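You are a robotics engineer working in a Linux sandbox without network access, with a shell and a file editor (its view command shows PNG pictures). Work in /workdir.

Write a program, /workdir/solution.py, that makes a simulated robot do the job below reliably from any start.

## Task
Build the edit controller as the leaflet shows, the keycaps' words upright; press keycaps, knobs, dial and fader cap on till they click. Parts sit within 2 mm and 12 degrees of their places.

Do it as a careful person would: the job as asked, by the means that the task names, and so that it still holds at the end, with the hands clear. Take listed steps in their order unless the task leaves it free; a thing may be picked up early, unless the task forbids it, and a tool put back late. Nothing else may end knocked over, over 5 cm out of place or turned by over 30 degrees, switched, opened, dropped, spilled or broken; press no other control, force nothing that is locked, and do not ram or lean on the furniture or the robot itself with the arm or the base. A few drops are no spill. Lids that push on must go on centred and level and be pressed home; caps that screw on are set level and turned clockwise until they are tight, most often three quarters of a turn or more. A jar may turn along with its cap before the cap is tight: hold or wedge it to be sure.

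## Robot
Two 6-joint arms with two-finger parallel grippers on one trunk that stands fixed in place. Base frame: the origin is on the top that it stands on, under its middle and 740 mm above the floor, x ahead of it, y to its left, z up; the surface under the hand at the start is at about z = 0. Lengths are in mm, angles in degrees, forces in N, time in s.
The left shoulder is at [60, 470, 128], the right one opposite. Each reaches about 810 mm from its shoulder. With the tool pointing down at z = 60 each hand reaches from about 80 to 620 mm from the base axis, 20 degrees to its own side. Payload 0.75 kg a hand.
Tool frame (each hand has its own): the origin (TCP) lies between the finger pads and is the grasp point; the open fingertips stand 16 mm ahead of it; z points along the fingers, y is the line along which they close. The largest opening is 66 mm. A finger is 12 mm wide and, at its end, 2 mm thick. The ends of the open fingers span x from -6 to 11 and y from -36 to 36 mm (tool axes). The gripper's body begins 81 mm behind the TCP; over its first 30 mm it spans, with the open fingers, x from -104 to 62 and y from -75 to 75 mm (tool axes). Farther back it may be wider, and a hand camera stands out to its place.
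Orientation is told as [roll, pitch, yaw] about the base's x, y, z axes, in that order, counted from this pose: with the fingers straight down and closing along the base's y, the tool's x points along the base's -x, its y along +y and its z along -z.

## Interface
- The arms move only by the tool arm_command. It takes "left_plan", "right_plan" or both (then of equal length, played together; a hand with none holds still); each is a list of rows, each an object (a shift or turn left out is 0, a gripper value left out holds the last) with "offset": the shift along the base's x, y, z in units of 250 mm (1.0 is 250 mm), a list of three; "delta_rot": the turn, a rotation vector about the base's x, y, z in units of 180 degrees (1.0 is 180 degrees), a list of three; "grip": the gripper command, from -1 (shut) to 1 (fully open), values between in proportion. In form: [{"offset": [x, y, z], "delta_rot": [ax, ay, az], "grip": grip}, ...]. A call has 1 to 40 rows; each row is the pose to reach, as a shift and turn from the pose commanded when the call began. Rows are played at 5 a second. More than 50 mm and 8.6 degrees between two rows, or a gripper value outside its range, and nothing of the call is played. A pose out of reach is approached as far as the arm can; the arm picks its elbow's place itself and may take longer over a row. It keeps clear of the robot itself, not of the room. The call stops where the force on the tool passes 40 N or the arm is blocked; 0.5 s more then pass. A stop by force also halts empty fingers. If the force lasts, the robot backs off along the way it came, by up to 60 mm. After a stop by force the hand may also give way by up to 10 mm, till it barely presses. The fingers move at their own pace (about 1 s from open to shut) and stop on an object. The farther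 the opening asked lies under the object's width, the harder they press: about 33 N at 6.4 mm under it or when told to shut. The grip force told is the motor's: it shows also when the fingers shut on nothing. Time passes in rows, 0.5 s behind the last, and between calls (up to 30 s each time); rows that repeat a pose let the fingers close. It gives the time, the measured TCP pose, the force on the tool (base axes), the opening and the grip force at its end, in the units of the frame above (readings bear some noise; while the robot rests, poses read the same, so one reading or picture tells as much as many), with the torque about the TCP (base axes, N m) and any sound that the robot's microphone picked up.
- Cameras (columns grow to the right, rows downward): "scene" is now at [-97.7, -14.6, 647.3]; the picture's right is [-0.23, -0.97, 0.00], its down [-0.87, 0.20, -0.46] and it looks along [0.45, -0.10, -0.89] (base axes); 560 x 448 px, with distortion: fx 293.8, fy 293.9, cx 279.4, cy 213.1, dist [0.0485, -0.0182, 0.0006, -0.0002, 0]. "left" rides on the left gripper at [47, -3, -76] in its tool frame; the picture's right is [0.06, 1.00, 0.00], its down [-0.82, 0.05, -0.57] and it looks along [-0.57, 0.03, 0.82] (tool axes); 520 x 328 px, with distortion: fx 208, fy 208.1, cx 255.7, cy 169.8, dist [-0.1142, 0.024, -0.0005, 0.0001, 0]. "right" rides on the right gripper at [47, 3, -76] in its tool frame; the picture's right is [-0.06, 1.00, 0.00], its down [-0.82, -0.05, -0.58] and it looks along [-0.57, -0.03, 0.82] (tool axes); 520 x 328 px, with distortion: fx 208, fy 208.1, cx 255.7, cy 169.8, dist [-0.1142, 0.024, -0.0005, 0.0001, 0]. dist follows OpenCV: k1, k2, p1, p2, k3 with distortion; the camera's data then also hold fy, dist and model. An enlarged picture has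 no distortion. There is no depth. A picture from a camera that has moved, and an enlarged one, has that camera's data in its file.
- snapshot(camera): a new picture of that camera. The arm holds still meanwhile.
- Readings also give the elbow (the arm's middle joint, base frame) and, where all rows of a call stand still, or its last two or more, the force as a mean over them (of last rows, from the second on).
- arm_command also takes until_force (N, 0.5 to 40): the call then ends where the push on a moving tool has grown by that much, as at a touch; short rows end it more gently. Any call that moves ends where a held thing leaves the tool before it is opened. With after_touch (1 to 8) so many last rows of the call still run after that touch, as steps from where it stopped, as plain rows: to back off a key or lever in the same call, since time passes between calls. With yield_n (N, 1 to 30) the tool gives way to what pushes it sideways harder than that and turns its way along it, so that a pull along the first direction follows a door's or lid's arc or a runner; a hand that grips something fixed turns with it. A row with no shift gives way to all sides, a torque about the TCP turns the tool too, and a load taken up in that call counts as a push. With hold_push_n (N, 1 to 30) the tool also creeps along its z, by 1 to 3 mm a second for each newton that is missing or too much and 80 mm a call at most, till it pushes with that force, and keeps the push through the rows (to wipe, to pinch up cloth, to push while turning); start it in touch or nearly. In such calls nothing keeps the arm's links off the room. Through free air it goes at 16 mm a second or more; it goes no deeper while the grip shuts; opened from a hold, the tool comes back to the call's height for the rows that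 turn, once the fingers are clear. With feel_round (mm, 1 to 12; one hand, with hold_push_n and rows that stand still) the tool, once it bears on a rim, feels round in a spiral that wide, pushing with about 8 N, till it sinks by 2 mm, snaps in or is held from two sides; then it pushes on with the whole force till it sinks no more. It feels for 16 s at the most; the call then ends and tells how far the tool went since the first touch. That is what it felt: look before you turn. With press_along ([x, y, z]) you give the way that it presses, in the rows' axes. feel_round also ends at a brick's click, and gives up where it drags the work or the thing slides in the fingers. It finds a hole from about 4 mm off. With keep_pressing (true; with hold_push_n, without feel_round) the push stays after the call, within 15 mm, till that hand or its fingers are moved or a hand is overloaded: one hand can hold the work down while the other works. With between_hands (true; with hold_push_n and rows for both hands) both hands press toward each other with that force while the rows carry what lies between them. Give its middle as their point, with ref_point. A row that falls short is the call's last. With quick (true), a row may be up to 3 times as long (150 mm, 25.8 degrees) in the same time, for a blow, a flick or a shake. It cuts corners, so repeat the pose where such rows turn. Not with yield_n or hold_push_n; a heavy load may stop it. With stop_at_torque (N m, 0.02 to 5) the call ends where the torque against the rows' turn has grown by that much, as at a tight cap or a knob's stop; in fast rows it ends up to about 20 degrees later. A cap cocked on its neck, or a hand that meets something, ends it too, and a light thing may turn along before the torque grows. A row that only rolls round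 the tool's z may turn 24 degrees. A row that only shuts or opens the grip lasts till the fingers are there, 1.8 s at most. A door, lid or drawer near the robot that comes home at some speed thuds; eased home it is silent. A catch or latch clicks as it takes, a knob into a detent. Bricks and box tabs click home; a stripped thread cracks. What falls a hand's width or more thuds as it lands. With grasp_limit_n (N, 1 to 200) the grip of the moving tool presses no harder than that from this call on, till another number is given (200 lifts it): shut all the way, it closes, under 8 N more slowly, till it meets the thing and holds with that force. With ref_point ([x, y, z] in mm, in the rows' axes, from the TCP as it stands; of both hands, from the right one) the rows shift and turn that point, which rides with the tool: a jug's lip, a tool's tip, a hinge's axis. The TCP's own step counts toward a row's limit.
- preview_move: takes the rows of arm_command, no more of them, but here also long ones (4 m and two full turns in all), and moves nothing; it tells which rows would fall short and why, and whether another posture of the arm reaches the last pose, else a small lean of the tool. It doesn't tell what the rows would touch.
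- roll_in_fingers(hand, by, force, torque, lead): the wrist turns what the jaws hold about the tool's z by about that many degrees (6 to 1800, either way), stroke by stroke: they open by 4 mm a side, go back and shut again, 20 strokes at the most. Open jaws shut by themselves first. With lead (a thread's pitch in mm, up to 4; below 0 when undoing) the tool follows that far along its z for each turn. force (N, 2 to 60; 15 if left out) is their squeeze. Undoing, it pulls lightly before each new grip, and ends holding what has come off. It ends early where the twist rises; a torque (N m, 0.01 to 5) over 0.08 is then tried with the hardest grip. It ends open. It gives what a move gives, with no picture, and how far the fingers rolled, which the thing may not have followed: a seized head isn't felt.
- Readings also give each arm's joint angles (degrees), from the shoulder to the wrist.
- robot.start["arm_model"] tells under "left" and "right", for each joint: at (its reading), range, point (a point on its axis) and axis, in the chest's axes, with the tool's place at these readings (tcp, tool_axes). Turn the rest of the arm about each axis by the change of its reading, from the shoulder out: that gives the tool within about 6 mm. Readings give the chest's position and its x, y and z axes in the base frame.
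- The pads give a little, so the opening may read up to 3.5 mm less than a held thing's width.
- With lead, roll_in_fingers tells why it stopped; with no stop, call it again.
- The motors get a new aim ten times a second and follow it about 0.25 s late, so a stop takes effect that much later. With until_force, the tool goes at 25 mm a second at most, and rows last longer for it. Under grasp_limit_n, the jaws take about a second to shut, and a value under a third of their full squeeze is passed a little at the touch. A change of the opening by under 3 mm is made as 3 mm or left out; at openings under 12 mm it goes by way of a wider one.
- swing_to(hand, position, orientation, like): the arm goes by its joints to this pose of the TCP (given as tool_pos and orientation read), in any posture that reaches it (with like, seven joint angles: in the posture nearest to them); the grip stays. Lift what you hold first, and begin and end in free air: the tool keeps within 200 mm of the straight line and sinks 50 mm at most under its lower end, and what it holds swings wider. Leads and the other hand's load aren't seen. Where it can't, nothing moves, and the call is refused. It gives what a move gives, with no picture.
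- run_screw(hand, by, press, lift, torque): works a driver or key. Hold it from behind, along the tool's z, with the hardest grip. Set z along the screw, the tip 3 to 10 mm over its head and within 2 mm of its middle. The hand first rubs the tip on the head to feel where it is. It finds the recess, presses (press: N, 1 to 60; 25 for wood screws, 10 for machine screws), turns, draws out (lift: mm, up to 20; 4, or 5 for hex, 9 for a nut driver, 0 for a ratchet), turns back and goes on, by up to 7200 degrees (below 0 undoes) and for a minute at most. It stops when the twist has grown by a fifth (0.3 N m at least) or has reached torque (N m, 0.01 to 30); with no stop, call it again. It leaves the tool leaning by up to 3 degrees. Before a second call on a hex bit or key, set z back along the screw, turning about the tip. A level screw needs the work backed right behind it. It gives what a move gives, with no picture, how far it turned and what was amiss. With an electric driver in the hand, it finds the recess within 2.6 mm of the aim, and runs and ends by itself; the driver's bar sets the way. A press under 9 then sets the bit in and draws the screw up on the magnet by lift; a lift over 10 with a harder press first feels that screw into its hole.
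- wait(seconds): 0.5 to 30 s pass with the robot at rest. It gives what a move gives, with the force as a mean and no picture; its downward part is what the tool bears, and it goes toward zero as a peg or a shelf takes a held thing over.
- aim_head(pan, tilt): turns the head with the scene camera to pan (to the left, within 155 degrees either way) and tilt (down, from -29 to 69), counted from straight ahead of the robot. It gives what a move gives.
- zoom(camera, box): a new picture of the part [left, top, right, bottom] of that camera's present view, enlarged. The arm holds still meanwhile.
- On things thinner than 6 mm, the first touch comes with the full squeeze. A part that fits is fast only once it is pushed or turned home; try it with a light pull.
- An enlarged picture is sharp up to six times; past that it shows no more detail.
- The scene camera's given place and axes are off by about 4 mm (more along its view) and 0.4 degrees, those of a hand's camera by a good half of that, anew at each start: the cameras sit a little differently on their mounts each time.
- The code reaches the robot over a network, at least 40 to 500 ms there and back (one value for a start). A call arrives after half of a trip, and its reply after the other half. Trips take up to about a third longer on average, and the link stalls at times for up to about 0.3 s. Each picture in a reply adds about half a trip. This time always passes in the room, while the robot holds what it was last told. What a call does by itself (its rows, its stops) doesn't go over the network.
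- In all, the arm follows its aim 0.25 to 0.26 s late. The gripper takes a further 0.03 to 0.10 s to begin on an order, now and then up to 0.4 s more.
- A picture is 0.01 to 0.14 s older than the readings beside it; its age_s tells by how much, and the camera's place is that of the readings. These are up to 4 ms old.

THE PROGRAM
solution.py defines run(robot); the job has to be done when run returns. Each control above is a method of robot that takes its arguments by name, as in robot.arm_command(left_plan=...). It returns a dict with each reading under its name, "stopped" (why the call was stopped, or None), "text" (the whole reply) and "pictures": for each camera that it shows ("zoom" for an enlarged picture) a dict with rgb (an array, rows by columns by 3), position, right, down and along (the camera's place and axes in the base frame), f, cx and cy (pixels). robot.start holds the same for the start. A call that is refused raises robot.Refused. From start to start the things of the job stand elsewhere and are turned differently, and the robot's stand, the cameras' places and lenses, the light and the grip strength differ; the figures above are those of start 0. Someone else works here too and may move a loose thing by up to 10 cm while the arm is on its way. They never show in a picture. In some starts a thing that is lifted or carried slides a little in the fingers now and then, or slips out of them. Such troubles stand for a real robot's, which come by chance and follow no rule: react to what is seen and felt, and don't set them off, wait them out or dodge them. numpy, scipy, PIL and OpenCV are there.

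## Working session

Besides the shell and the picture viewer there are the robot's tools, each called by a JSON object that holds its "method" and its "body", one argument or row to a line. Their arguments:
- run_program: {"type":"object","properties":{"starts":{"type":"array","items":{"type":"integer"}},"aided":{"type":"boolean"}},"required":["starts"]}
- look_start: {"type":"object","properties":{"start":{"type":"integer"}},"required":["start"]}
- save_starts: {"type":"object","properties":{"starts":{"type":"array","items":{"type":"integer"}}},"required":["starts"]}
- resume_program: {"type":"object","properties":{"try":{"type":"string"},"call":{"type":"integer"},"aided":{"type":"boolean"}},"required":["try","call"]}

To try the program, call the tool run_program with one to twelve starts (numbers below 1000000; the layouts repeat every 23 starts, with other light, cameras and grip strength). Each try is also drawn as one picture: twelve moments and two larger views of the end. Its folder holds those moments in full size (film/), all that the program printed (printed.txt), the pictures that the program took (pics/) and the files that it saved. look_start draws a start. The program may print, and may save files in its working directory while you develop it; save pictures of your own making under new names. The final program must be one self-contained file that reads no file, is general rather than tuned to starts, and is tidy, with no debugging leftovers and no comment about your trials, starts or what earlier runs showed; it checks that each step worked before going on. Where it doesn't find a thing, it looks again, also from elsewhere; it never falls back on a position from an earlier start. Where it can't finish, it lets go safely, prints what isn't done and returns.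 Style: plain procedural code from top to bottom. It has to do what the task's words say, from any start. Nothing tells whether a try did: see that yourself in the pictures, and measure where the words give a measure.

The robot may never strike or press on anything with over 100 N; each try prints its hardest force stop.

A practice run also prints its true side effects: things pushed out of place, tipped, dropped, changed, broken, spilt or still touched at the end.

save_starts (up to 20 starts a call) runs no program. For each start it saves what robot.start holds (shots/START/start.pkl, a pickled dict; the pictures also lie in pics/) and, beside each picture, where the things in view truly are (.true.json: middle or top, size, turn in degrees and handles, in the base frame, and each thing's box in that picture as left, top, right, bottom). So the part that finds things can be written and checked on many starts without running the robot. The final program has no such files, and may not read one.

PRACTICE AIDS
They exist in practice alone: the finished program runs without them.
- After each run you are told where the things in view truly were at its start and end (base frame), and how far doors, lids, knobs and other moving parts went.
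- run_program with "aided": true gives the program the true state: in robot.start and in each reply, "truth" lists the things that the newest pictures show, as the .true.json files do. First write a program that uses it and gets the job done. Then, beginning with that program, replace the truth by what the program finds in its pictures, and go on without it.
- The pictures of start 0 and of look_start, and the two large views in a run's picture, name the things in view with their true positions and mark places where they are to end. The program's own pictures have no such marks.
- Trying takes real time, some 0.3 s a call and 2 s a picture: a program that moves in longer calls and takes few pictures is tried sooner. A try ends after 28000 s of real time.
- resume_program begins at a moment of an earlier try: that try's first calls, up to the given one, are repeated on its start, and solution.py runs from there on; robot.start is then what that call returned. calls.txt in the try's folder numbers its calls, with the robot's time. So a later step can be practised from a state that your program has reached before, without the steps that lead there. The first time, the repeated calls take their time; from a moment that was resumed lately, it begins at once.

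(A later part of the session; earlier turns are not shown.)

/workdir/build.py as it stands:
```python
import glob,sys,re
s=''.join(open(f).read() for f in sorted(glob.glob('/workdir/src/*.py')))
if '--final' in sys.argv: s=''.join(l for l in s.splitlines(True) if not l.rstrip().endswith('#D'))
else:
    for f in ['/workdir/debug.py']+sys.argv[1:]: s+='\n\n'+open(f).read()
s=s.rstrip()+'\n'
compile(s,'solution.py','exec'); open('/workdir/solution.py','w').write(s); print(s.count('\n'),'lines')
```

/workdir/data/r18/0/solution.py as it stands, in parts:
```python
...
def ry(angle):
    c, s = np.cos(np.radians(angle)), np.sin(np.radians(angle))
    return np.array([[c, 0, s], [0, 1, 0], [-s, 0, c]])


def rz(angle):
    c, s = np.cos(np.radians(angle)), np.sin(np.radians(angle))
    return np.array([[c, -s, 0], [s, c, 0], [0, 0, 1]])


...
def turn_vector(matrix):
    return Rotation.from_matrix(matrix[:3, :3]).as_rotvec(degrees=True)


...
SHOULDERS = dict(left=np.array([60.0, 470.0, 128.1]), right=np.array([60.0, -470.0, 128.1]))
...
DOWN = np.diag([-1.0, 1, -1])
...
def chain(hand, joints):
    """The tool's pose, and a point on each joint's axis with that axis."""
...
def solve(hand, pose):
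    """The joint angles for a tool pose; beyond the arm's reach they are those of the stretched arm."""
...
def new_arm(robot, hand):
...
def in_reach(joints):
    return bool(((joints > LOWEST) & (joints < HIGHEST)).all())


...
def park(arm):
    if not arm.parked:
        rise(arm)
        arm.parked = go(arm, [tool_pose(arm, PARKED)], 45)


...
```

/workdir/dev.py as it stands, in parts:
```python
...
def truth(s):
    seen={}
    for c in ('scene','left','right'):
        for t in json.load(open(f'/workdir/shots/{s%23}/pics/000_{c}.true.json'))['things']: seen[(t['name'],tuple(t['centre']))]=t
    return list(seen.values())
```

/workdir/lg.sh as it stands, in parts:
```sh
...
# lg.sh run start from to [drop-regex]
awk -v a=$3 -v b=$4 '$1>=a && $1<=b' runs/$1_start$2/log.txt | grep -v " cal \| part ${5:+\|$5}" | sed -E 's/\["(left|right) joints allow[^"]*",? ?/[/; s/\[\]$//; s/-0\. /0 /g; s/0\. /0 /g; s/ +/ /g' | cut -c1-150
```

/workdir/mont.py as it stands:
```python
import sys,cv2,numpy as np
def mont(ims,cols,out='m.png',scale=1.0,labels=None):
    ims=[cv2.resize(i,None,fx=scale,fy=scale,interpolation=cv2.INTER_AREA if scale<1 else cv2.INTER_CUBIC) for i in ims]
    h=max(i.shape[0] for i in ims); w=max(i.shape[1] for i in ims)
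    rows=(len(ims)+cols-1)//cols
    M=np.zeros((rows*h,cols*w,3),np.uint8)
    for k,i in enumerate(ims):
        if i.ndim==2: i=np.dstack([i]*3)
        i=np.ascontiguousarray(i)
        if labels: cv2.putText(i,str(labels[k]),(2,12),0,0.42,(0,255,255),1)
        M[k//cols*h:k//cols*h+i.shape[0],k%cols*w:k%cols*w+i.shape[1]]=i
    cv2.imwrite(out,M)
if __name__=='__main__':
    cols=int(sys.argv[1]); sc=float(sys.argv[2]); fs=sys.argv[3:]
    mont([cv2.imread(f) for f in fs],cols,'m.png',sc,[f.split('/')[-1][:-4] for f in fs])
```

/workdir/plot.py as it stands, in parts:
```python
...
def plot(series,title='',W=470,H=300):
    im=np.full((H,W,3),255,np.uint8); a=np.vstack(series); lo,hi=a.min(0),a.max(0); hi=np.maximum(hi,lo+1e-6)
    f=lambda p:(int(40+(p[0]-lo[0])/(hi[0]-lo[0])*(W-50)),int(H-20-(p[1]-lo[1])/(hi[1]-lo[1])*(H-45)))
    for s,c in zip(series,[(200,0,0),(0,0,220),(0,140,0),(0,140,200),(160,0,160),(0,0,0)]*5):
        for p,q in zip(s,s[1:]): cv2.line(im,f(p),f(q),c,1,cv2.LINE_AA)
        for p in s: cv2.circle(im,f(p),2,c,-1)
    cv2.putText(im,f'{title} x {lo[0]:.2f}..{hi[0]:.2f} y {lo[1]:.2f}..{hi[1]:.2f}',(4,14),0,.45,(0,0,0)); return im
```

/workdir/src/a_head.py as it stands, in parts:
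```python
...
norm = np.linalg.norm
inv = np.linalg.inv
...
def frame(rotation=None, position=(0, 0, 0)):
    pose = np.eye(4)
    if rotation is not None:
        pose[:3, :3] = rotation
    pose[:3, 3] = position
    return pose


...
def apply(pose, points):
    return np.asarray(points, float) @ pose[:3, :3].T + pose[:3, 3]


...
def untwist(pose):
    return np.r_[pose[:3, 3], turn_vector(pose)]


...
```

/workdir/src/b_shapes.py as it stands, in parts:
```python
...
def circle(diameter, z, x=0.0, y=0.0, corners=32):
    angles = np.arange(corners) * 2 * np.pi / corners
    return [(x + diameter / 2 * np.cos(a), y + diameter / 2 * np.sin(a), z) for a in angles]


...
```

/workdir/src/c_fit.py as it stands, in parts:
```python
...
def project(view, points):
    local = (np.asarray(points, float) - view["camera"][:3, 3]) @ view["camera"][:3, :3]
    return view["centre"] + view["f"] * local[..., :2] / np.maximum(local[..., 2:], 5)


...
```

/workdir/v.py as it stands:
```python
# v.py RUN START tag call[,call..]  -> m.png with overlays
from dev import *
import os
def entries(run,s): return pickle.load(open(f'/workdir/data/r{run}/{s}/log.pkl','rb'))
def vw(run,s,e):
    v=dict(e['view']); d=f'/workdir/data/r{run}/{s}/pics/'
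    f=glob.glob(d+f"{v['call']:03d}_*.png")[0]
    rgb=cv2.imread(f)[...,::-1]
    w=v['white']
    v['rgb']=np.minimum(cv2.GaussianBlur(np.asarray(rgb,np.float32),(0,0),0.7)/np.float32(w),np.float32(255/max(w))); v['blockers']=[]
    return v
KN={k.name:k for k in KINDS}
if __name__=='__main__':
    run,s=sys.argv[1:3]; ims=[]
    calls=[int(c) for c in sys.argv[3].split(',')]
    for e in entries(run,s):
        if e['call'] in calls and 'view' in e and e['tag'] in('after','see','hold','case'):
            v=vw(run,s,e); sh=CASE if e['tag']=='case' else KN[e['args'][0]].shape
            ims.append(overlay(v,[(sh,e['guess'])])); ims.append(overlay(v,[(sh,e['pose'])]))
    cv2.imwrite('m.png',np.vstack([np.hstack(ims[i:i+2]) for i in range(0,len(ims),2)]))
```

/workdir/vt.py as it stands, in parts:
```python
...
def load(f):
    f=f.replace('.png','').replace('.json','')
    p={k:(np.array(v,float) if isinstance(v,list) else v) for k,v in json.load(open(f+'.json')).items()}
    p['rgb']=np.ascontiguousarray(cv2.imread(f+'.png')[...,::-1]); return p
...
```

View /workdir/m.png

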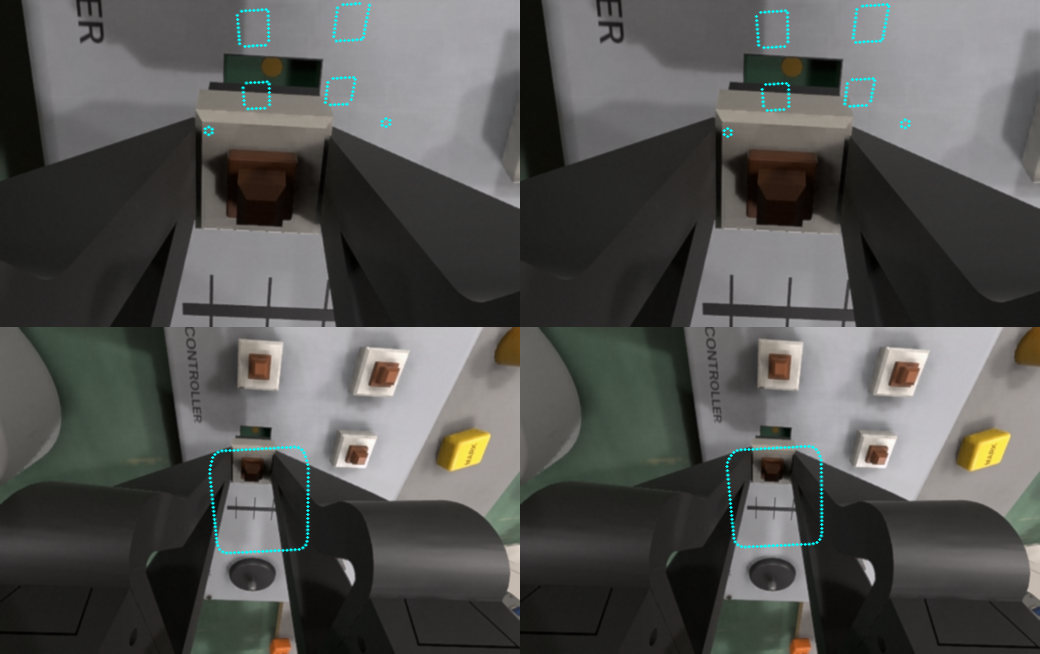

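```bash
cd /workdir && head -20 data/r18/14/calls.txt | cut -c1-140; ls data/r18/14/pics | grep png | tr '\n' ' ' | cut -c1-1200; cat src/f_survey.py | head -40
```

```text
1 1.3 s aim_head
2 2.3 s arm_command
3 3.4 s swing_to
4 6.3 s arm_command
5 7.3 s arm_command
6 8.4 s swing_to
7 10.1 s arm_command
8 10.5 s snapshot
9 11.0 s zoom
10 11.6 s zoom
11 12.1 s zoom
12 12.7 s zoom
13 13.2 s zoom
14 13.8 s zoom
15 14.3 s zoom
16 14.9 s zoom
17 15.4 s zoom
18 16.0 s zoom
19 16.5 s zoom
20 17.1 s zoom
000_left.png 000_right.png 000_scene.png 009_scene.png 010_zoom.png 011_zoom.png 012_zoom.png 013_zoom.png 014_zoom.png 015_zoom.png 016_zoom.png 017_zoom.png 018_zoom.png 019_zoom.png 021_zoom.png 022_zoom.png 025_zoom.png 027_zoom.png 030_zoom.png 032_zoom.png 035_zoom.png 037_zoom.png 040_zoom.png 042_zoom.png 046_zoom.png 049_zoom.png 051_zoom.png 054_zoom.png 056_zoom.png 059_zoom.png 061_zoom.png 064_zoom.png 066_scene.png 067_zoom.png 068_zoom.png 069_zoom.png 070_zoom.png 071_zoom.png 072_zoom.png 073_zoom.png 074_zoom.png 075_zoom.png 076_zoom.png 078_zoom.png 079_zoom.png 082_zoom.png 089_zoom.png 090_zoom.png 093_zoom.png 095_zoom.png 096_zoom.png 100_zoom.png 106_zoom.png 107_zoom.png 109_zoom.png 116_zoom.png 117_zoom.png 120_zoom.png 122_zoom.png 123_zoom.png 125_zoom.png 131_zoom.png 132_zoom.png 137_zoom.png 144_zoom.png 145_zoom.png 148_zoom.png 150_zoom.png 151_zoom.png 154_zoom.png 160_zoom.png 161_zoom.png 166_zoom.png 172_zoom.png 173_zoom.png 176_zoom.png 178_zoom.png 179_zoom.png 183_zoom.png 188_zoom.png 189_zoom.png 191_zoom.png 194_zoom.png 200_zoom.png 201_zoom.png 204_zoom.png 206_zoom.png 207_zoom.png 210_zoom.png 216_zoom.png 217_zoom.png 219_zoom.png 
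# ---------------------------------------------------------------- the view from the head

def wide_picture(robot):
    """One sharp picture of the work area, put together from enlarged tiles."""
    whole = robot.snapshot(camera="scene")["pictures"]["scene"]
    corners = project(as_view(whole), [(x, y, 0) for x in (40, 460) for y in (-450, 390)])
    low, high = corners.min(0).clip(0), np.minimum(corners.max(0), whole["rgb"].shape[1::-1])
    size = (high[0] - low[0]) / 3.85 * np.array([1, 0.8])
    rows = int(np.ceil((high[1] - low[1]) / size[1] / 0.96))
    tiles = [robot.zoom(camera="scene", box=np.r_[x, y, x + size[0], y + size[1]].round().astype(int).tolist())["pictures"]["zoom"]
             for y in np.linspace(low[1], high[1] - size[1], rows) for x in np.linspace(low[0], high[0] - size[0], 4)]
    return stitched(tiles)


def stitched(tiles):
    f = np.mean([tile["f"] for tile in tiles])
    origins = np.array([(-tile["cx"] / tile["f"] * f, -tile["cy"] / tile["f"] * f) for tile in tiles])
    low = origins.min(0)
    size = tuple((origins.max(0) - low + tiles[0]["rgb"].shape[1::-1]).astype(int).tolist())
    total, weight = 0, 1e-6
    for tile, origin in zip(tiles, origins):
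        scale = f / tile["f"]
        warp = np.c_[np.eye(2) * scale, origin - low + (scale - 1) / 2]
        share = cv2.warpAffine(np.pad(np.ones(np.array(tile["rgb"].shape[:2]) - 4, np.float32), 2), warp, size)[..., None]
        total = total + share * cv2.warpAffine(np.float32(tile["rgb"]), warp, size, flags=cv2.INTER_CUBIC)
        weight = weight + share
    return dict(tiles[0], rgb=(total / weight).clip(0, 255), f=f, cx=-low[0], cy=-low[1])


def from_above(view, z, step):
    """The picture as a map of the level at height z, and the place of each of its pixels."""
    places = np.stack(np.meshgrid(np.arange(-30, 560, step), np.arange(-560, 490, step), [z], indexing="ij"), -1)[:, :, 0].astype(float)
    return sample(cv2.GaussianBlur(view["rgb"], (0, 0), step * 0.7), project(view, places)), places


def best_matches(image, places, draw, size, yaws, count):
    """The level poses at which a drawing matches the map best. draw gives its brightness at (x, y)."""
    steps = (np.arange(size) - size // 2) * (places[1, 0, 0] - places[0, 0, 0])
    grid = np.stack(np.meshgrid(steps, steps, [0], indexing="ij"), -1)[:, :, 0]
    image, found = cv2.copyMakeBorder(np.float32(image), *[size // 2] * 4, cv2.BORDER_REPLICATE), []
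```

```bash
cd /workdir && python3 - <<'E'
s=open('v.py').read()
s=s.replace('''    f=glob.glob(d+f"{v['call']:03d}_*.png")[0]
''','''    cs=[int(l.split()[0]) for l in open(d+'../calls.txt') if l.split()[-1] in('zoom','snapshot')]
    fs=sorted(glob.glob(d+'*.png'),key=lambda f:int(os.path.basename(f).split('_')[0]))[3:]
    f=fs[cs.index(v['call'])]
''')
open('v.py','w').write(s)
E
python3 v.py 18 14 248,249
```

```text
(no output)
```

View /workdir/m.png

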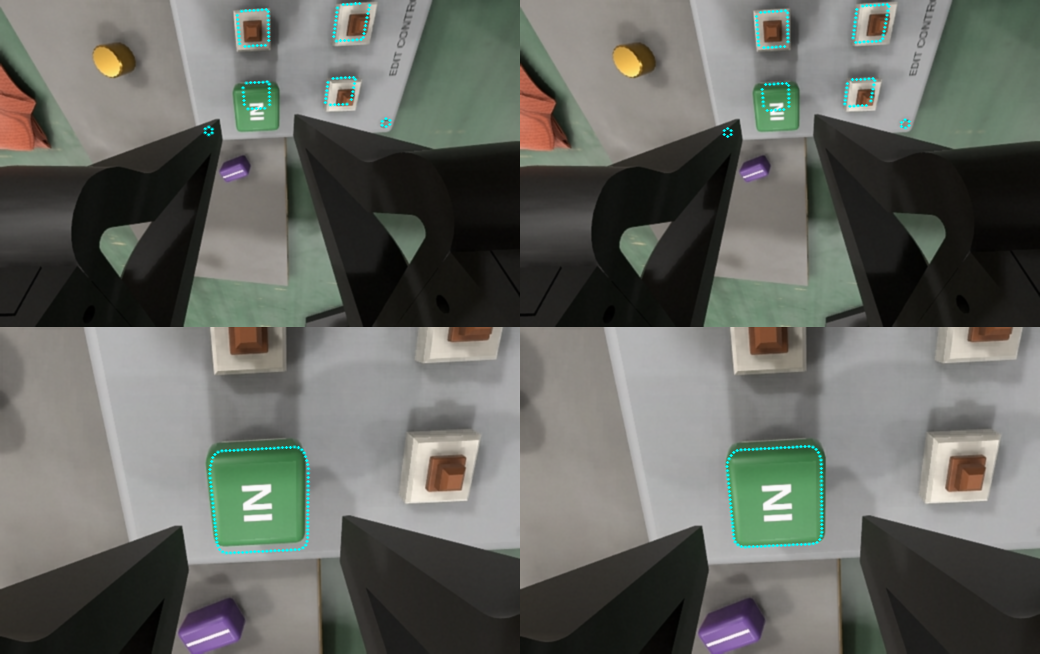

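```bash
cd /workdir && cat data/r18/14/pics/000_right.json; ls data/r18/14/pics | sed -n '200,204p'; f=$(ls data/r18/14/pics/*zoom.json | sed -n 120p); cat $f; python3 - <<'E'
import pickle
s=pickle.load(open('shots/0/start.pkl','rb'))
print({k:v for k,v in s.items() if k not in('pictures','text','arm_model')})
print({k:v for k,v in s['pictures']['right'].items() if k!='rgb'})
E
for s in 4 10 12 19 21 14; do grep -c CREEP data/r18/$s/log.txt; done; grep CREEP data/r18/12/log.txt | head -30 | cut -c1-50 | tr '\n' ';'
```

```text
{"position": [294.5, -321.5, 365.8], "right": [0.0597, 0.9982, -0.0103], "down": [0.8265, -0.0436, 0.5614], "along": [0.5599, -0.042, -0.8275], "f": 208.0, "cx": 255.7, "cy": 169.8, "fy": 208.1, "dist": [-0.1142, 0.024, -0.0005, 0.0001, 0], "model": "radial", "age_s": 0.043}249_zoom.png
252_zoom.json
252_zoom.png
258_zoom.json
258_zoom.png
{"position": [169.7, 40.4, 176.0], "right": [-0.037, 0.9991, 0.0182], "down": [0.8088, 0.0192, 0.5878], "along": [0.587, 0.0364, -0.8088], "f": 483.2, "cx": 261.8, "cy": 324.3, "age_s": 0.028}{'stopped': None, 'time': 0.0, 'left_tool_pos': [335.1, 110.2, 233.1], 'left_orientation': [1.0, 0.7, -0.3], 'left_contact_force': [-0.3, 0.8, 0.5], 'left_torque': [0.04, 0.0, 0.01], 'left_finger_gap': 66.1, 'left_grip_force': 0.0, 'left_joint angles': [52.6, 20.5, 0.0, 60.9, 0.0, 99.8, 52.2], 'left_elbow': [158.0, 342.0, 387.8], 'right_tool_pos': [334.9, -250.6, 275.6], 'right_orientation': [-0.7, 0.9, 0.3], 'right_contact_force': [-0.3, -0.3, 0.2], 'right_torque': [-0.02, -0.01, 0.01], 'right_finger_gap': 66.1, 'right_grip_force': 0.0, 'right_joint angles': [38.6, 0.0, 0.0, 81.0, 0.0, 100.2, 38.3], 'right_elbow': [106.9, -433.0, 428.0], 'chest position': [0.0, -0.1, 128.1], 'chest axes': [[1.0, 0.0004, 0.0], [-0.0004, 1.0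, 0.0], [0.0, 0.0, 1.0]], 'head pan, tilt': [-13.2, 62.8]}
{'position': array([ 287.5, -247. ,  352.2]), 'right': array([ 0.0555,  0.9984, -0.0134]), 'down': array([ 0.8259, -0.0384,  0.5625]), 'along': array([ 0.5611, -0.0422, -0.8266]), 'f': 208.0, 'cx': 255.7, 'cy': 169.8, 'fy': 208.1, 'dist': array([-1.142e-01,  2.400e-02, -5.000e-04,  1.000e-04,  0.000e+00]), 'model': 'radial', 'age_s': 0.123}
156
199
172
138
171
118
22 21s CREEP [0.9 -0.3 -0.5];24 24s CREEP [0.9 0.5 -0.8];28 32s CREEP [-0.2 0.3 -1. ];30 35s CREEP [1.2 0.8 -1. ];32 38s CREEP [0.8 0.5 -1.3];34 41s CREEP [0.9 0.7 -0.8];37 48s CREEP [0.6 1.9 -0.5];39 50s CREEP [-0.  1.3 -0.3];41 54s CREEP [-0.  1.3 -0.2];43 57s CREEP [0.4 1.2 -0.7];45 60s CREEP [0.7 -0.1 -0.6];47 63s CREEP [-0.5 1.4 -0.5];49 67s CREEP [0.1 1.3 -0.9];51 70s CREEP [0.5 1.7 -0.7];68 86s CREEP [1.3 -1.1 -1.1];70 89s CREEP [0.9 0.5 -1.4];72 93s CREEP [0.2 -0.6 -1.4];74 97s CREEP [0.4 -0. -1. ];76 101s CREEP [1.1 0.8 -0.8];78 104s CREEP [0.5 0.8 -1.3];80 107s CREEP [1.  0.6 -0.9];83 114s CREEP [0.3 1.3 -0.8];85 116s CREEP [-0.6 0.6 -0.7];87 120s CREEP [0.2 1.2 -0.5];89 123s CREEP [0.2 0.6 -0.7];91 126s CREEP [0.5 0.5 -0.6];93 129s CREEP [0.1 1.5 -0.5];95 132s CREEP [-0.2 1.2 -0.8];97 135s CREEP [-0.2 1.3 -0.8];113 175s CREEP [0.9 0.3 -2.2];
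```

```bash
cd /workdir && for s in 4 10 12 19 21; do echo "== $s"; grep -E "TROUBLE|MISSED|DROPPED|SHORT|STOP |EMPTY|UNFIT|PUT ASIDE|CLICK|search|END" data/r18/$s/log.txt | grep -v "keycap" | cut -c1-170; grep "set on" data/r18/$s/log.txt | sed -E 's/.*set on ([a-zA-Z ]+) ([0-9]+) .*/\2/' | tr '\n' ' '; echo; grep " hold " data/r18/$s/log.txt | sed -E 's/.* hold [a-zA-Z ]+ ([0-9.]+) .*/\1/' | sort -n | head -5 | tr '\n' ' '; echo -n " | case: "; grep " case " data/r18/$s/log.txt | awk '{print $4}' | sort -n | head -5 | tr '\n' ' '; echo -n " | see: ";  grep " see " data/r18/$s/log.txt | sed -E 's/.* see [a-zA-Z ]+ ([0-9.]+) .*/\1/' | sort -n | head -6 | tr '\n' ' '; echo; done
```

```text
== 4
573 905s END 17 []
0 0 0 0 1 0 1 0 0 1 0 1 0 1 0 0 1 0 1 0 0 1 0 0 1 0 
0.50 0.52 0.59 0.60 0.61  | case: 0.66 0.67 0.70 0.70 0.71  | see: 0.67 0.68 0.72 0.78 0.79 0.79 
== 10
689 987s END 17 []
0 1 0 1 0 1 2 0 1 0 1 2 0 1 0 0 0 0 0 1 2 0 1 2 3 0 1 0 1 0 1 2 0 1 2 0 1 
0.54 0.56 0.56 0.62 0.64  | case: 0.74 0.75 0.76 0.76 0.76  | see: 0.65 0.68 0.69 0.69 0.70 0.70 
== 12
671 1097s END 17 []
0 1 0 1 0 0 1 0 1 0 0 1 0 1 0 0 0 1 2 0 1 2 3 0 0 0 1 0 1 0 
0.55 0.57 0.63 0.64 0.67  | case: 0.71 0.71 0.72 0.72 0.74  | see: 0.63 0.68 0.68 0.69 0.69 0.69 
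== 19
211 347s MISSED 
236 395s UNFIT inf 0.89
236 395s TROUBLE True
256 437s UNFIT inf 0.92
256 437s PUT ASIDE switch 18
324 565s TROUBLE False
681 1163s END 17 []
0 1 2 0 1 0 0 1 0 1 0 0 1 0 1 0 1 0 1 0 0 0 0 1 0 1 0 0 0 
0.53 0.56 0.57 0.61 0.63  | case: 0.75 0.76 0.77 0.77 0.78  | see: 0.03 0.65 0.68 0.71 0.73 0.75 
== 21
510 714s TROUBLE False
578 811s END 17 []
0 0 0 1 0 0 0 1 0 1 0 1 2 0 1 0 0 1 2 0 1 2 0 0 1 0 0 1 0 0 1 
0.56 0.58 0.58 0.63 0.63  | case: 0.72 0.74 0.75 0.77 0.78  | see: 0.69 0.71 0.72 0.79 0.80 0.82 
```

```bash
cd /workdir && cat > t_creep.py <<'E'
from v import *
def given(run,s):
    d=f'/workdir/data/r{run}/{s}/pics/'
    cs=[int(l.split()[0]) for l in open(d+'../calls.txt') if l.split()[-1] in('zoom','snapshot')]
    fs=sorted(glob.glob(d+'*.json'),key=lambda f:int(os.path.basename(f).split('_')[0]))[3:]
    out={}
    for c,f in zip(cs,fs):
        j=json.load(open(f)); T=frame(np.array([j['right'],j['down'],j['along']]).T,j['position']); T[:3,:3]=Rotation.from_matrix(T[:3,:3]).as_matrix(); out[c]=(T,j['age_s'])
    return out
if __name__=='__main__':
  for s in (4,10,12,14):
    G=given(18,s); E={e['call']:e for e in entries(18,s) if 'view' in e}
    rows=[]; A=[];B=[]
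    for c,e in E.items():
        if e['tag'] in('after','case') and c-1 in E and E[c-1]['tag'] in('case','hold'):
            d=untwist(inv(G[c-1][0])@G[c][0]); rows.append(d)
            if e['tag']=='after':
                v=dict(e['view']); k=KN[e['args'][0]]
                p0=project(v,apply(e['guess'],k.middle)); p1=project(v,apply(e['pose'],k.middle))
                v['camera']=v['camera']@inv(G[c-1][0])@G[c][0]
                p2=project(v,apply(e['guess'],k.middle)); sc=v['f']/norm(apply(e['guess'],k.middle)-v['camera'][:3,3])
                A.append((p1-p0)/sc); B.append((p2-p0)/sc)
    rows=np.array(rows); A=np.array(A);B=np.array(B)
    print(s,len(rows),'sd',rows.std(0),'max',np.abs(rows).max(0)); print('  miss sd',A.std(0),'after creep corr',(A-B).std(0),'creep sd',B.std(0))
E
python3 t_creep.py
```

```text
4 43 sd [0.12 0.23 0.39 0.04 0.02 0.01] max [0.54 0.64 1.44 0.15 0.06 0.06]
  miss sd [0.26 0.44] after creep corr [0.27 0.3 ] creep sd [0.18 0.19]
10 54 sd [0.1  0.23 0.3  0.03 0.02 0.03] max [0.38 0.71 0.91 0.11 0.11 0.16]
  miss sd [0.29 0.5 ] after creep corr [0.29 0.52] creep sd [0.08 0.19]
12 47 sd [0.05 0.15 0.14 0.03 0.01 0.01] max [0.2  0.53 0.33 0.09 0.04 0.03]
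  miss sd [0.43 0.56] after creep corr [0.37 0.55] creep sd [0.08 0.06]
14 21 sd [0.15 0.5  0.39 0.12 0.09 0.04] max [0.43 1.53 1.07 0.41 0.31 0.13]
  miss sd [0.38 0.25] after creep corr [0.15 0.42] creep sd [0.44 0.64]
```

```bash
cd /workdir && cat exp5.py; grep -E "SHORT|MOVE BACK|inspect BACK|see BACK|faces" data/r18/0/log.txt | tail -42 | sed -E 's/\["(left|right) joints allow[^"]*",? ?/[/; s/ +/ /g' | cut -c1-230
```

```text
def run(robot):
    arms=[new_arm(robot, hand) for hand in SHOULDERS]
    for a in arms: park(a)
    rng=np.random.default_rng(0); out=[]
    for arm in arms:
        n=0
        while n<160:
            tool=frame(rz(rng.uniform(0,360))@DOWN@ry(rng.uniform(-55,45)),(rng.uniform(40,190),rng.uniform(-130,130),rng.uniform(22,70)))
            q=solve(arm.hand,tool); w=tool[:3,3]-199.7*tool[:3,2]
            if not in_reach(q) or norm(w[:2])>130: continue
            n+=1
            start=chain(arm.hand,arm.aim)[0]
            rows=[dict(offset=((p[:3,3]-start[:3,3])/250).tolist(),delta_rot=(turn_vector(p@inv(start))/180).tolist()) for p in (overhead(arm,tool),tool)]
            try: t=robot.preview_move(**{arm.hand+'_plan':rows})['text']
            except robot.Refused as e: t='REF '+str(e)
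            out.append((arm.hand,tool,t))
    pickle.dump(out,open('prev.pkl','wb'))
    print(out[0][2],out[1][2])
357 506s inspect BACK keycap right 8.73
359 508s see BACK keycap 0.92 [-0. 0.4 -0.1 -0.1 0.1 0.1]
359 508s faces False 0.71 180.00
359 508s MOVE BACK keycap right 6.45 [166.4 -360.2 23.4] 25.00 40.00 [115. -5. 0.]
360 510s SHORT right [-21.1 -4.6 -10.1 16.9 8.6 -30.3] [90.8 -33.5 158.7 -28.8 62.5 -63.5] ["right hand out of reach, approached as far as the arm can: row 6 (row 6: the arm would meet the robot's body; short by 6.0 mm and 2.0 deg
361 511s SHORT right [-12.5 5.8 -10.5 8.9 15.5 -12. ] [54.9 -40.1 143.9 -0.7 76.3 -112.3] []
377 518s inspect BACK keycap right 2.74
378 526s SHORT right [-12. -0.7 -5.6 8.2 4.8 -15.2] [89.3 -44. 156.4 -16.9 68.4 98. ] ["right hand out of reach, approached as far as the arm can: row 9 (row 9: the arm would meet the robot's body; short by 24.0 mm and 7.0 degrees
378 526s inspect BACK keycap right 3.04
379 528s SHORT right [-8.5 3.1 -5.5 5. 7.4 -8.5] [65. -44.5 146. -0.7 78.7 68.3] []
383 535s see BACK keycap 0.94 [-0.5 -1.2 0.3 0.1 1.2 0.1]
383 535s faces False 0.68 180.00
383 535s inspect BACK keycap right 8.70
385 536s see BACK keycap 0.92 [-0.1 -0.2 -0. -0.1 -0.2 -0. ]
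385 536s faces False 0.71 0.00
385 536s MOVE BACK keycap right 7.32 [173.6 -361.1 26.7] -25.00 40.00 [265. -350. 15.]
387 543s SHORT right [-8.6 -1.5 -5.3 7.8 4.3 -12.8] [87.6 -34.4 158.4 -29.1 62.2 113.6] ["right hand out of reach, approached as far as the arm can: row 9 (row 9: the arm would meet the robot's body; short by 18.0 mm and 7.0 degre
388 545s SHORT right [-4.5 2.7 -5.1 3. 7.6 -4. ] [52.8 -39.2 143.5 -0.7 75.9 65.8] []
403 547s inspect BACK keycap right 2.75
404 556s SHORT right [-11.9 -1.5 -5.3 8. 5.2 -14.8] [89.3 -44. 156.4 -16.9 68.4 98. ] ["right hand out of reach, approached as far as the arm can: row 9 (row 9: the arm would meet the robot's body; short by 22.0 mm and 7.0 degrees
404 556s inspect BACK keycap right 3.04
405 558s SHORT right [-8.3 2.5 -5. 4.8 6.8 -8.2] [64.7 -45.1 146.2 -0.7 79. 68.2] []
409 565s see BACK keycap 0.95 [-0.3 -1. 0.2 -0.2 1.2 0.3]
409 565s faces False 0.68 180.00
409 565s inspect BACK keycap right 8.68
411 566s see BACK keycap 0.94 [0.1 -0.1 0. -0.2 -0.3 -0.1]
411 566s faces False 0.69 180.00
411 566s MOVE BACK keycap right 10.96 [163.3 -359.6 19.3] 45.00 40.00 [265. -350. 15.]
412 569s SHORT right [-34.4 -17.1 -12.2 22.2 6.7 -49.6] [117.3 -13.7 159.2 -38.3 69.9 -27.1] ["right hand out of reach, approached as far as the arm can: row 9 (row 9: the arm would meet the robot's body; short by 7.0 mm and 4.0 d
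413 571s SHORT right [-21.7 16.6 -14.8 14.2 24.7 -22.7] [60.7 -41.8 144.8 -0.7 77.2 -104.1] []
428 577s inspect BACK keycap right 2.74
429 586s SHORT right [-11.8 -1.5 -5.4 7.9 5. -14.7] [89.3 -44. 156.4 -16.9 68.4 98. ] ["right hand out of reach, approached as far as the arm can: row 9 (row 9: the arm would meet the robot's body; short by 22.0 mm and 7.0 degrees
429 586s inspect BACK keycap right 3.04
430 588s SHORT right [-7.8 2. -4.9 4.8 7.3 -7.7] [64.7 -44.9 146.1 -0.7 78.9 68.2] []
434 595s see BACK keycap 0.95 [-0.5 -0.9 0.3 0.1 1.2 0.2]
434 595s faces False 0.64 0.00
434 595s inspect BACK keycap right 8.69
436 596s see BACK keycap 0.94 [0.1 -0.1 -0.1 0.1 0.1 -0.1]
436 596s faces False 0.70 0.00
436 596s MOVE BACK keycap right 9.12 [168.9 -360.4 25. ] -45.00 40.00 [265. -350. 15.]
438 604s SHORT right [-22.8 -9.3 -9.8 14.5 4.5 -32.8] [115.6 -16. 159.3 -38.9 70.9 150.8] ["right hand out of reach, approached as far as the arm can: row 11 (row 11: the arm would meet the robot's body; short by 9.0 mm and 7.0 de
439 606s SHORT right [-12.2 13. -11.3 8.2 16.8 -14.3] [58.9 -40.9 144.3 -0.7 76.7 74.1] []
```

```bash
cd /workdir && python3 - <<'E'
from dev import *
R=[]
for s in range(23):
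    for t in truth(s):
        c=np.array(t['centre'])
        if any(w in t['name'] for w in ('switch','keycap','knob','dial','ring','cap')):
            R.append((min(norm((c-S)[:2]) for S in SHOULDERS.values()),s,t['name'],c.round()))
R.sort(key=lambda r:r[0])
for r in R[:12]: print(r)
E
cat > exp6.py <<'E'
def run(robot):
    arms=[new_arm(robot, hand) for hand in SHOULDERS]
    for a in arms: park(a)
    rng=np.random.default_rng(int(robot.start['left_tool_pos'][0]*10)); out=[]
    for arm in arms:
        n=0; side=1 if arm.hand=='left' else -1
        while n<220:
            r,az=rng.uniform(70,260),rng.uniform(-25,100)*-side
            tool=frame(rz(rng.uniform(0,360))@DOWN@ry(rng.uniform(-55,45)*(rng.random()<0.75)),SHOULDERS[arm.hand]*(1,1,0)+rz(az)@(r,0,rng.uniform(18,135)))
            q=solve(arm.hand,tool); w=tool[:3,3]-199.7*tool[:3,2]-SHOULDERS[arm.hand]
            if not in_reach(q) or norm(w[:2])>230: continue
            n+=1
            start=chain(arm.hand,arm.aim)[0]
            rows=[dict(offset=((p[:3,3]-start[:3,3])/250).tolist(),delta_rot=(turn_vector(p@inv(start))/180).tolist()) for p in [chain(arm.hand,arm.aim+(q-arm.aim)*k)[0] for k in (0.33,0.66,1)]]
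            try: t=robot.preview_move(**{arm.hand+'_plan':rows})['text']
            except robot.Refused as e: t='REF '+str(e)
            out.append((arm.hand,tool,t))
    pickle.dump(out,open('prev.pkl','wb'))
    print(out[0][2][:200])
E
python3 build.py exp6.py && tail -5 solution.py | cut -c1-150
```

```text
(np.float64(147.75655653811103), 15, 'keycap', array([ 174., -376.,   12.]))
(np.float64(154.8709139896837), 0, 'keycap', array([ 168., -359.,   12.]))
(np.float64(159.80613254815975), 2, 'keycap', array([ 173., -357.,   12.]))
(np.float64(159.90622251807463), 18, 'keycap', array([ 169., -353.,   12.]))
(np.float64(164.93938280471406), 8, 'keycap', array([ 171., -348.,   12.]))
(np.float64(178.10390225932727), 19, 'keycap', array([ 196., -355.,   22.]))
(np.float64(178.94133116750865), 11, 'keycap', array([ 144., -312.,   22.]))
(np.float64(181.2181006411887), 5, 'keycap', array([ 194., -348.,   22.]))
(np.float64(181.46625030566977), 20, 'keycap', array([ 197., -351.,   22.]))
(np.float64(188.09572031282372), 12, 'keycap', array([ 194., -338.,   22.]))
(np.float64(193.00259065618783), 1, 'keycap', array([ 215., -355.,   22.]))
(np.float64(193.00259065618783), 3, 'keycap', array([ 215., -355.,   22.]))
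1593 lines
            try: t=robot.preview_move(**{arm.hand+'_plan':rows})['text']
            except robot.Refused as e: t='REF '+str(e)
            out.append((arm.hand,tool,t))
    pickle.dump(out,open('prev.pkl','wb'))
    print(out[0][2][:200])
```

{"method": "run_program", "body": {
  "starts": [0,8]
}}

```text
start 0: the program ran to its end; ended at 56 s after 446 calls; force stops 0; side effects: none; picture: runs/019_start0/film.png
truly, at the start (base frame, mm): controller case middle [275.0, -50.0, 37.0], turned -90.0 degrees; key switch middle [150.0, 149.0, 9.0], turned 146.0 degrees; key switch middle [251.0, 252.0, 28.0], turned -30.0 degrees; key switch middle [198.0, 230.0, 28.0], turned 87.0 degrees; key switch middle [278.0, 152.0, 28.0], turned 41.0 degrees; key switch middle [250.0, 218.0, 28.0], turned -79.0 degrees; key switch middle [239.0, 149.0, 28.0], turned -160.0 degrees; shuttle ring middle [350.0, -250.0, 21.0], turned -90.0 degrees; keycap middle [291.0, -316.0, 22.0], turned -100.0 degrees; keycap middle [235.0, -299.0, 22.0], turned 94.0 degrees; keycap middle [247.0, -341.0, 22.0], turned -18.0 degrees; keycap middle [168.0, -359.0, 12.0], turned -14.0 degrees; keycap middle [273.0, -235.0, 22.0], turned -82.0 degrees; keycap middle [182.0, -284.0, 17.0], turned 122.0 degrees; jog dial middle [342.0, -340.0, 25.0], turned -90.0 degrees; encoder knob middle [170.0, -26.0, 11.0], turned -92.0 degrees
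truly, at the end (base frame, mm): controller case middle [275.0, -50.0, 37.0], turned -90.0 degrees; key switch middle [150.0, 149.0, 9.0], turned 146.0 degrees; key switch middle [251.0, 252.0, 28.0], turned -30.0 degrees; key switch middle [198.0, 230.0, 28.0], turned 87.0 degrees; key switch middle [278.0, 152.0, 28.0], turned 41.0 degrees; key switch middle [250.0, 218.0, 28.0], turned -79.0 degrees; key switch middle [239.0, 149.0, 28.0], turned -160.0 degrees; shuttle ring middle [350.0, -250.0, 21.0], turned -90.0 degrees; keycap middle [291.0, -316.0, 22.0], turned -100.0 degrees; keycap middle [235.0, -299.0, 22.0], turned 94.0 degrees; keycap middle [247.0, -341.0, 22.0], turned -18.0 degrees; keycap middle [168.0, -359.0, 12.0], turned -14.0 degrees; keycap middle [273.0, -235.0, 22.0], turned -82.0 degrees; keycap middle [182.0, -284.0, 17.0], turned 122.0 degrees; jog dial middle [342.0, -340.0, 25.0], turned -90.0 degrees; encoder knob middle [170.0, -26.0, 11.0], turned -92.0 degrees
every row is in reach

start 8: the program ran to its end; ended at 120 s after 446 calls; force stops 0; side effects: none; picture: runs/019_start8/film.png
truly, at the start (base frame, mm): controller case middle [249.0, -67.0, 37.0], turned -90.0 degrees; key switch middle [280.0, 265.0, 28.0], turned 175.0 degrees; key switch middle [282.0, 199.0, 28.0], turned 133.0 degrees; key switch middle [206.0, 100.0, 28.0], turned 32.0 degrees; key switch middle [343.0, -130.0, 28.0], turned -176.0 degrees; key switch middle [313.0, 138.0, 28.0], turned 4.0 degrees; key switch middle [211.0, 194.0, 28.0], turned -138.0 degrees; shuttle ring middle [350.0, -250.0, 21.0], turned -90.0 degrees; keycap middle [282.0, -312.0, 22.0], turned -114.0 degrees; keycap middle [224.0,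 -359.0, 22.0], turned 3.0 degrees; keycap middle [273.0, -355.0, 22.0], turned -85.0 degrees; keycap middle [171.0, -348.0, 12.0], turned 86.0 degrees; keycap middle [273.0, -235.0, 22.0], turned -82.0 degrees; keycap middle [195.0, -311.0, 22.0], turned -169.0 degrees; jog dial middle [338.0, -356.0, 25.0], turned 26.0 degrees; encoder knob middle [349.0, 139.0, 24.0], turned -23.0 degrees
truly, at the end (base frame, mm): controller case middle [249.0, -67.0, 37.0], turned -90.0 degrees; key switch middle [280.0, 265.0, 28.0], turned 175.0 degrees; key switch middle [282.0, 199.0, 28.0], turned 133.0 degrees; key switch middle [206.0, 100.0, 28.0], turned 32.0 degrees; key switch middle [343.0, -130.0, 28.0], turned -176.0 degrees; key switch middle [313.0, 138.0, 28.0], turned 4.0 degrees; key switch middle [211.0, 194.0, 28.0], turned -138.0 degrees; shuttle ring middle [350.0, -250.0, 21.0], turned -90.0 degrees; keycap middle [282.0, -312.0, 22.0], turned -114.0 degrees; keycap middle [224.0, -359.0, 22.0], turned 3.0 degrees; keycap middle [273.0, -355.0, 22.0], turned -85.0 degrees; keycap middle [171.0, -348.0, 12.0], turned 86.0 degrees; keycap middle [273.0, -235.0, 22.0], turned -82.0 degrees; keycap middle [195.0, -311.0, 22.0], turned -169.0 degrees; jog dial middle [338.0, -356.0, 25.0], turned 26.0 degrees; encoder knob middle [349.0, 139.0, 24.0], turned -23.0 degrees
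left hand would fall short: row 3 (row 3: the arm would meet the robot's body; short by 59.0 mm and 21.0 degrees; no clear posture reaches the last pose from here)
```

```bash
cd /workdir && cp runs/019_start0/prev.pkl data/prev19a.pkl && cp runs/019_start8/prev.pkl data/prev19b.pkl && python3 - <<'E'
from dev import *
import collections,re
D=pickle.load(open('data/prev19a.pkl','rb'))+pickle.load(open('data/prev19b.pkl','rb'))
print(collections.Counter(re.sub(r'[0-9.]+','#',t)[:130] for h,T,t in D).most_common(8))
import matplotlib; matplotlib.use('Agg'); import matplotlib.pyplot as P
f,ax=P.subplots(2,2,figsize=(13,11))
for h,T,t in D:
    q=solve(h,T); bad='row 3' in t and 'body' in t.split('row 3')[-1]; other='fall short' in t and not bad
    c='r' if bad else 'y' if other else 'g'
    w=T[:3,3]-199.7*T[:3,2]-SHOULDERS[h]; g=T[:3,3]-95*T[:3,2]-SHOULDERS[h]; hs=apply(T,(-104,0,-100))-SHOULDERS[h]
    ax[0,0].plot(q[2],q[4],c+'.'); ax[0,1].plot(norm(w[:2]),w[2],c+'.'); ax[1,0].plot(norm(g[:2]),norm(hs[:2]),c+'.'); ax[1,1].plot(q[2],q[1],c+'.')
ax[0,0].set_title('elbow,wrist');ax[0,1].set_title('wrist r,z');ax[1,0].set_title('body r, housing r');ax[1,1].set_title('elbow, shoulder')
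P.tight_layout();P.savefig('m.png',dpi=75)
E
```

```text
[('every row is in reach', 447), ("right hand would fall short: row # (row #: the arm would meet the robot's body; short by # mm and # degrees; no clear posture reac", 188), ("left hand would fall short: row # (row #: the arm would meet the robot's body; short by # mm and # degrees; no clear posture reach", 184), ('left hand would fall short: row # (row #: joint # at its end (# is at the shoulder); short by # mm and # degrees; another posture ', 23), ('right hand would fall short: row # (row #: joint # at its end (# is at the shoulder); short by # mm and # degrees; another posture', 19), ("left hand would fall short: row #, # (row #: the arm would meet the robot's body; short by # mm and # degrees; no clear posture re", 5), ("right hand would fall short: row #, # (row #: the arm would meet the robot's body; short by # mm and # degrees; no clear posture r", 5), ('left hand would fall short: row # (row #: joint # at its end (# is at the shoulder); short by # mm and # degrees; no clear posture', 3)]Traceback (most recent call last):
  File "<stdin>", line 5, in <module>
ModuleNotFoundError: No module named 'matplotlib'
```

View /workdir/m.png

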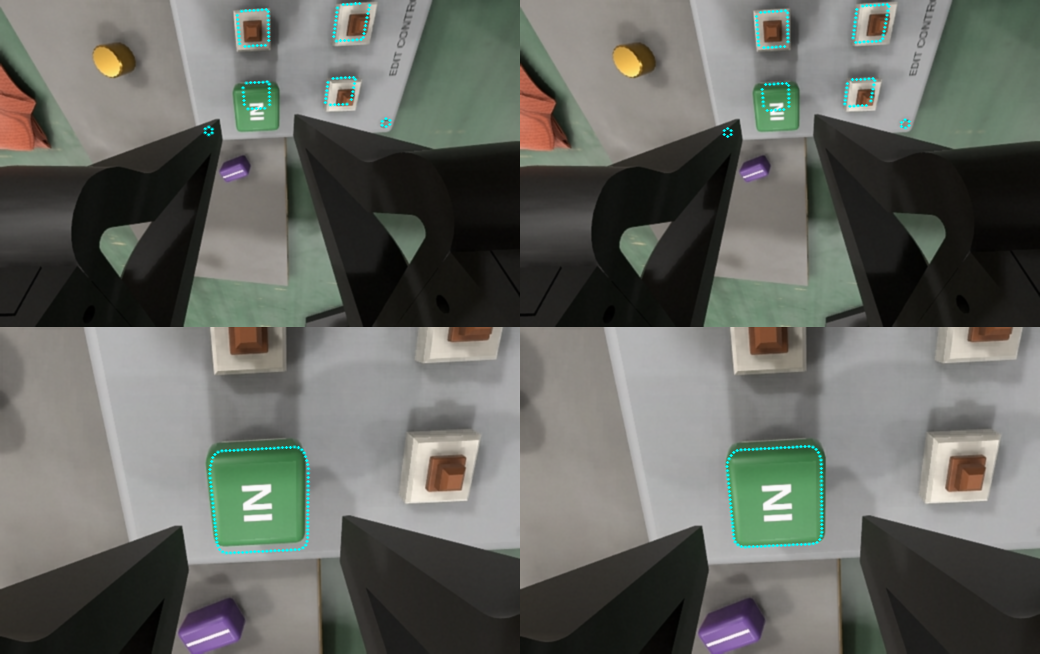

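```bash
cd /workdir && cat > sc.py <<'E'
import cv2,numpy as np
def scat(X,Y,C,title,S=480):
    im=np.full((S,S,3),255,np.uint8); X=np.array(X);Y=np.array(Y); x0,x1,y0,y1=X.min(),X.max(),Y.min(),Y.max()
    m=lambda x,y:(int(40+(x-x0)/(x1-x0)*(S-55)),int(S-30-(y-y0)/(y1-y0)*(S-55)))
    for lo,hi,ax in((x0,x1,0),(y0,y1,1)):
        st=[s for s in(.1,.2,.5,1,2,5,10,20,50,100,200) if (hi-lo)/s<11][0]
        for v in np.arange(np.ceil(lo/st)*st,hi,st):
            a,b=(m(v,y0),m(v,y1)) if ax==0 else (m(x0,v),m(x1,v)); cv2.line(im,a,b,(225,225,225))
            cv2.putText(im,f'{v:g}',(a[0]-10,S-10) if ax==0 else (2,a[1]+4),0,.38,(0,0,0))
    for x,y,c in zip(X,Y,C): cv2.circle(im,m(x,y),2,dict(r=(0,0,255),g=(0,160,0),y=(0,200,220),b=(255,0,0))[c],-1)
    cv2.putText(im,title,(50,15),0,.5,(0,0,0)); return im
E
cat > t_self.py <<'E'
from dev import *
from sc import scat
D=pickle.load(open('data/prev19a.pkl','rb'))+pickle.load(open('data/prev19b.pkl','rb'))
R=[];C=[];TT=[]
for h,T,t in D:
    q=solve(h,T); bad='body' in t
    if 'fall short' in t and not bad: continue
    w=T[:3,3]-199.7*T[:3,2]-SHOULDERS[h]; g=T[:3,3]-95*T[:3,2]-SHOULDERS[h]; hs=apply(T,(-104,0,-100))-SHOULDERS[h]
    R.append((q[2],q[4],norm(w[:2]),w[2],norm(g[:2]),norm(hs[:2]),q[1])); C.append('r' if bad else 'g'); TT.append((h,T,bad,t))
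R=np.array(R)
if __name__=='__main__':
  cv2.imwrite('m.png',np.vstack([np.hstack([scat(R[:,0],R[:,1],C,'elbow,wrist'),scat(R[:,2],R[:,3],C,'wrist r,z')]),np.hstack([scat(R[:,4],R[:,5],C,'body r, housing r'),scat(R[:,0],R[:,6],C,'elbow,shoulder')])]))
E
python3 t_self.py
```

```text
(no output)
```

View /workdir/m.png

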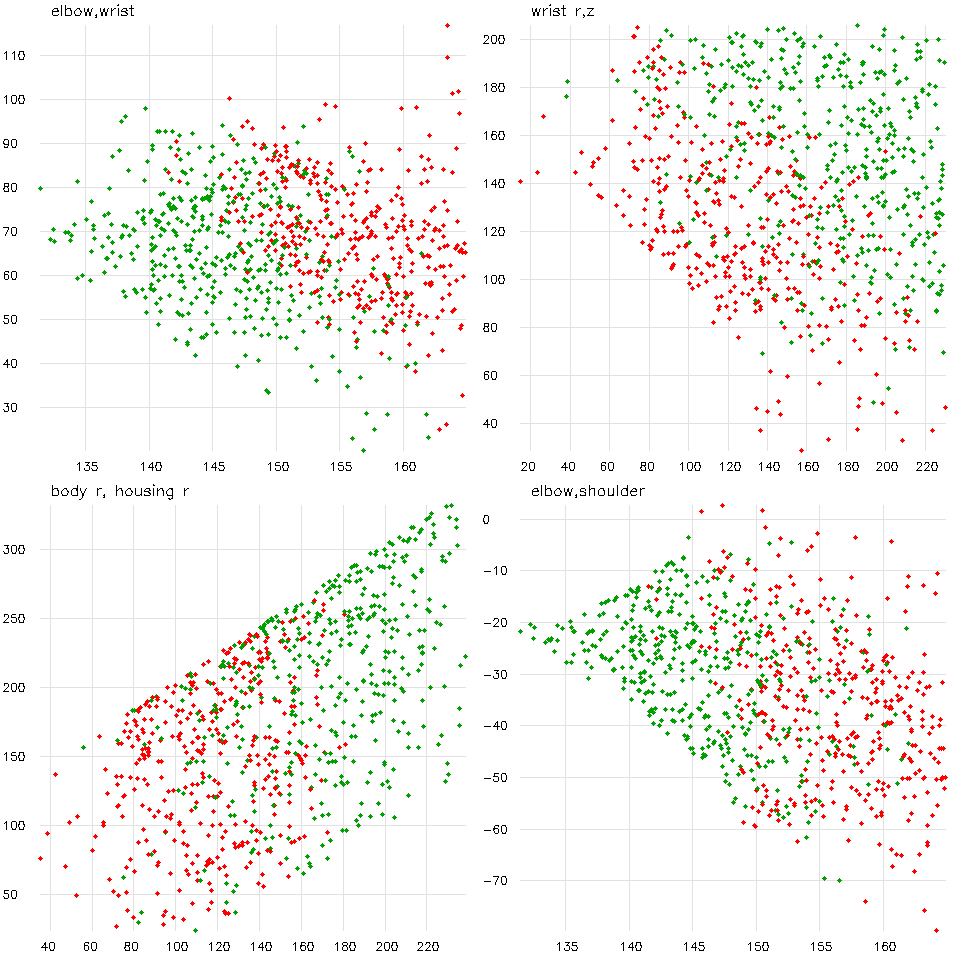

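```bash
cd /workdir && cat > t_self2.py <<'E'
from t_self import *
from scipy.optimize import minimize
bad=np.array([b for h,T,b,t in TT]); P=np.array([T for h,T,b,t in TT]); S=np.array([SHOULDERS[h] for h,T,b,t in TT]); side=np.sign(S[:,1])
def rel(p): return (P[:,:3,:3]@np.array(p,float)+P[:,:3,3]-S*(1,1,0))*np.c_[np.ones(len(S)),side,np.ones(len(S))]
def err(d):
    o=np.argsort(d); b=bad[o]; e=np.cumsum(~b)+(b.sum()-np.cumsum(b)); k=e.argmin(); return e[k],d[o][k],d[bad].max()
res=[]
for x in(-40,0,40,70):
  for z in range(-200,21,20):
    r=rel((x,0,z))
    for h in range(0,200,20):
      for dx,dy in itertools.product((-30,0,30),repeat=2):
        d=norm(r-(dx,dy,h),axis=1); res.append((*err(d),x,z,h,dx,dy))
res.sort(); print(len(bad),bad.sum()); [print(np.array(r)) for r in res[:8]]
_,_,_,x,z,h,dx,dy=res[0]
r=rel((x,0,z))
cv2.imwrite('m.png',np.hstack([scat(norm(r[:,:2],axis=1),r[:,2],C,'best point r,z'),scat(r[:,0],r[:,1],C,'x,y')]))
E
python3 t_self2.py
```

```text
832 385
[ 57.   188.66 218.87   0.   -40.     0.     0.     0.  ]
[ 60.   188.42 207.63   0.   -60.    20.     0.     0.  ]
[ 61.   174.69 211.89   0.   -40.    20.     0.     0.  ]
[ 62.   175.5  223.24   0.   -20.     0.     0.     0.  ]
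[ 65.   174.43 200.61   0.   -60.    40.     0.     0.  ]
[ 65.   188.82 201.61   0.   -80.    40.     0.     0.  ]
[ 65.   199.89 216.28   0.   -60.     0.     0.     0.  ]
[ 65.   227.1  254.43   0.   -60.     0.   -30.    30.  ]
```

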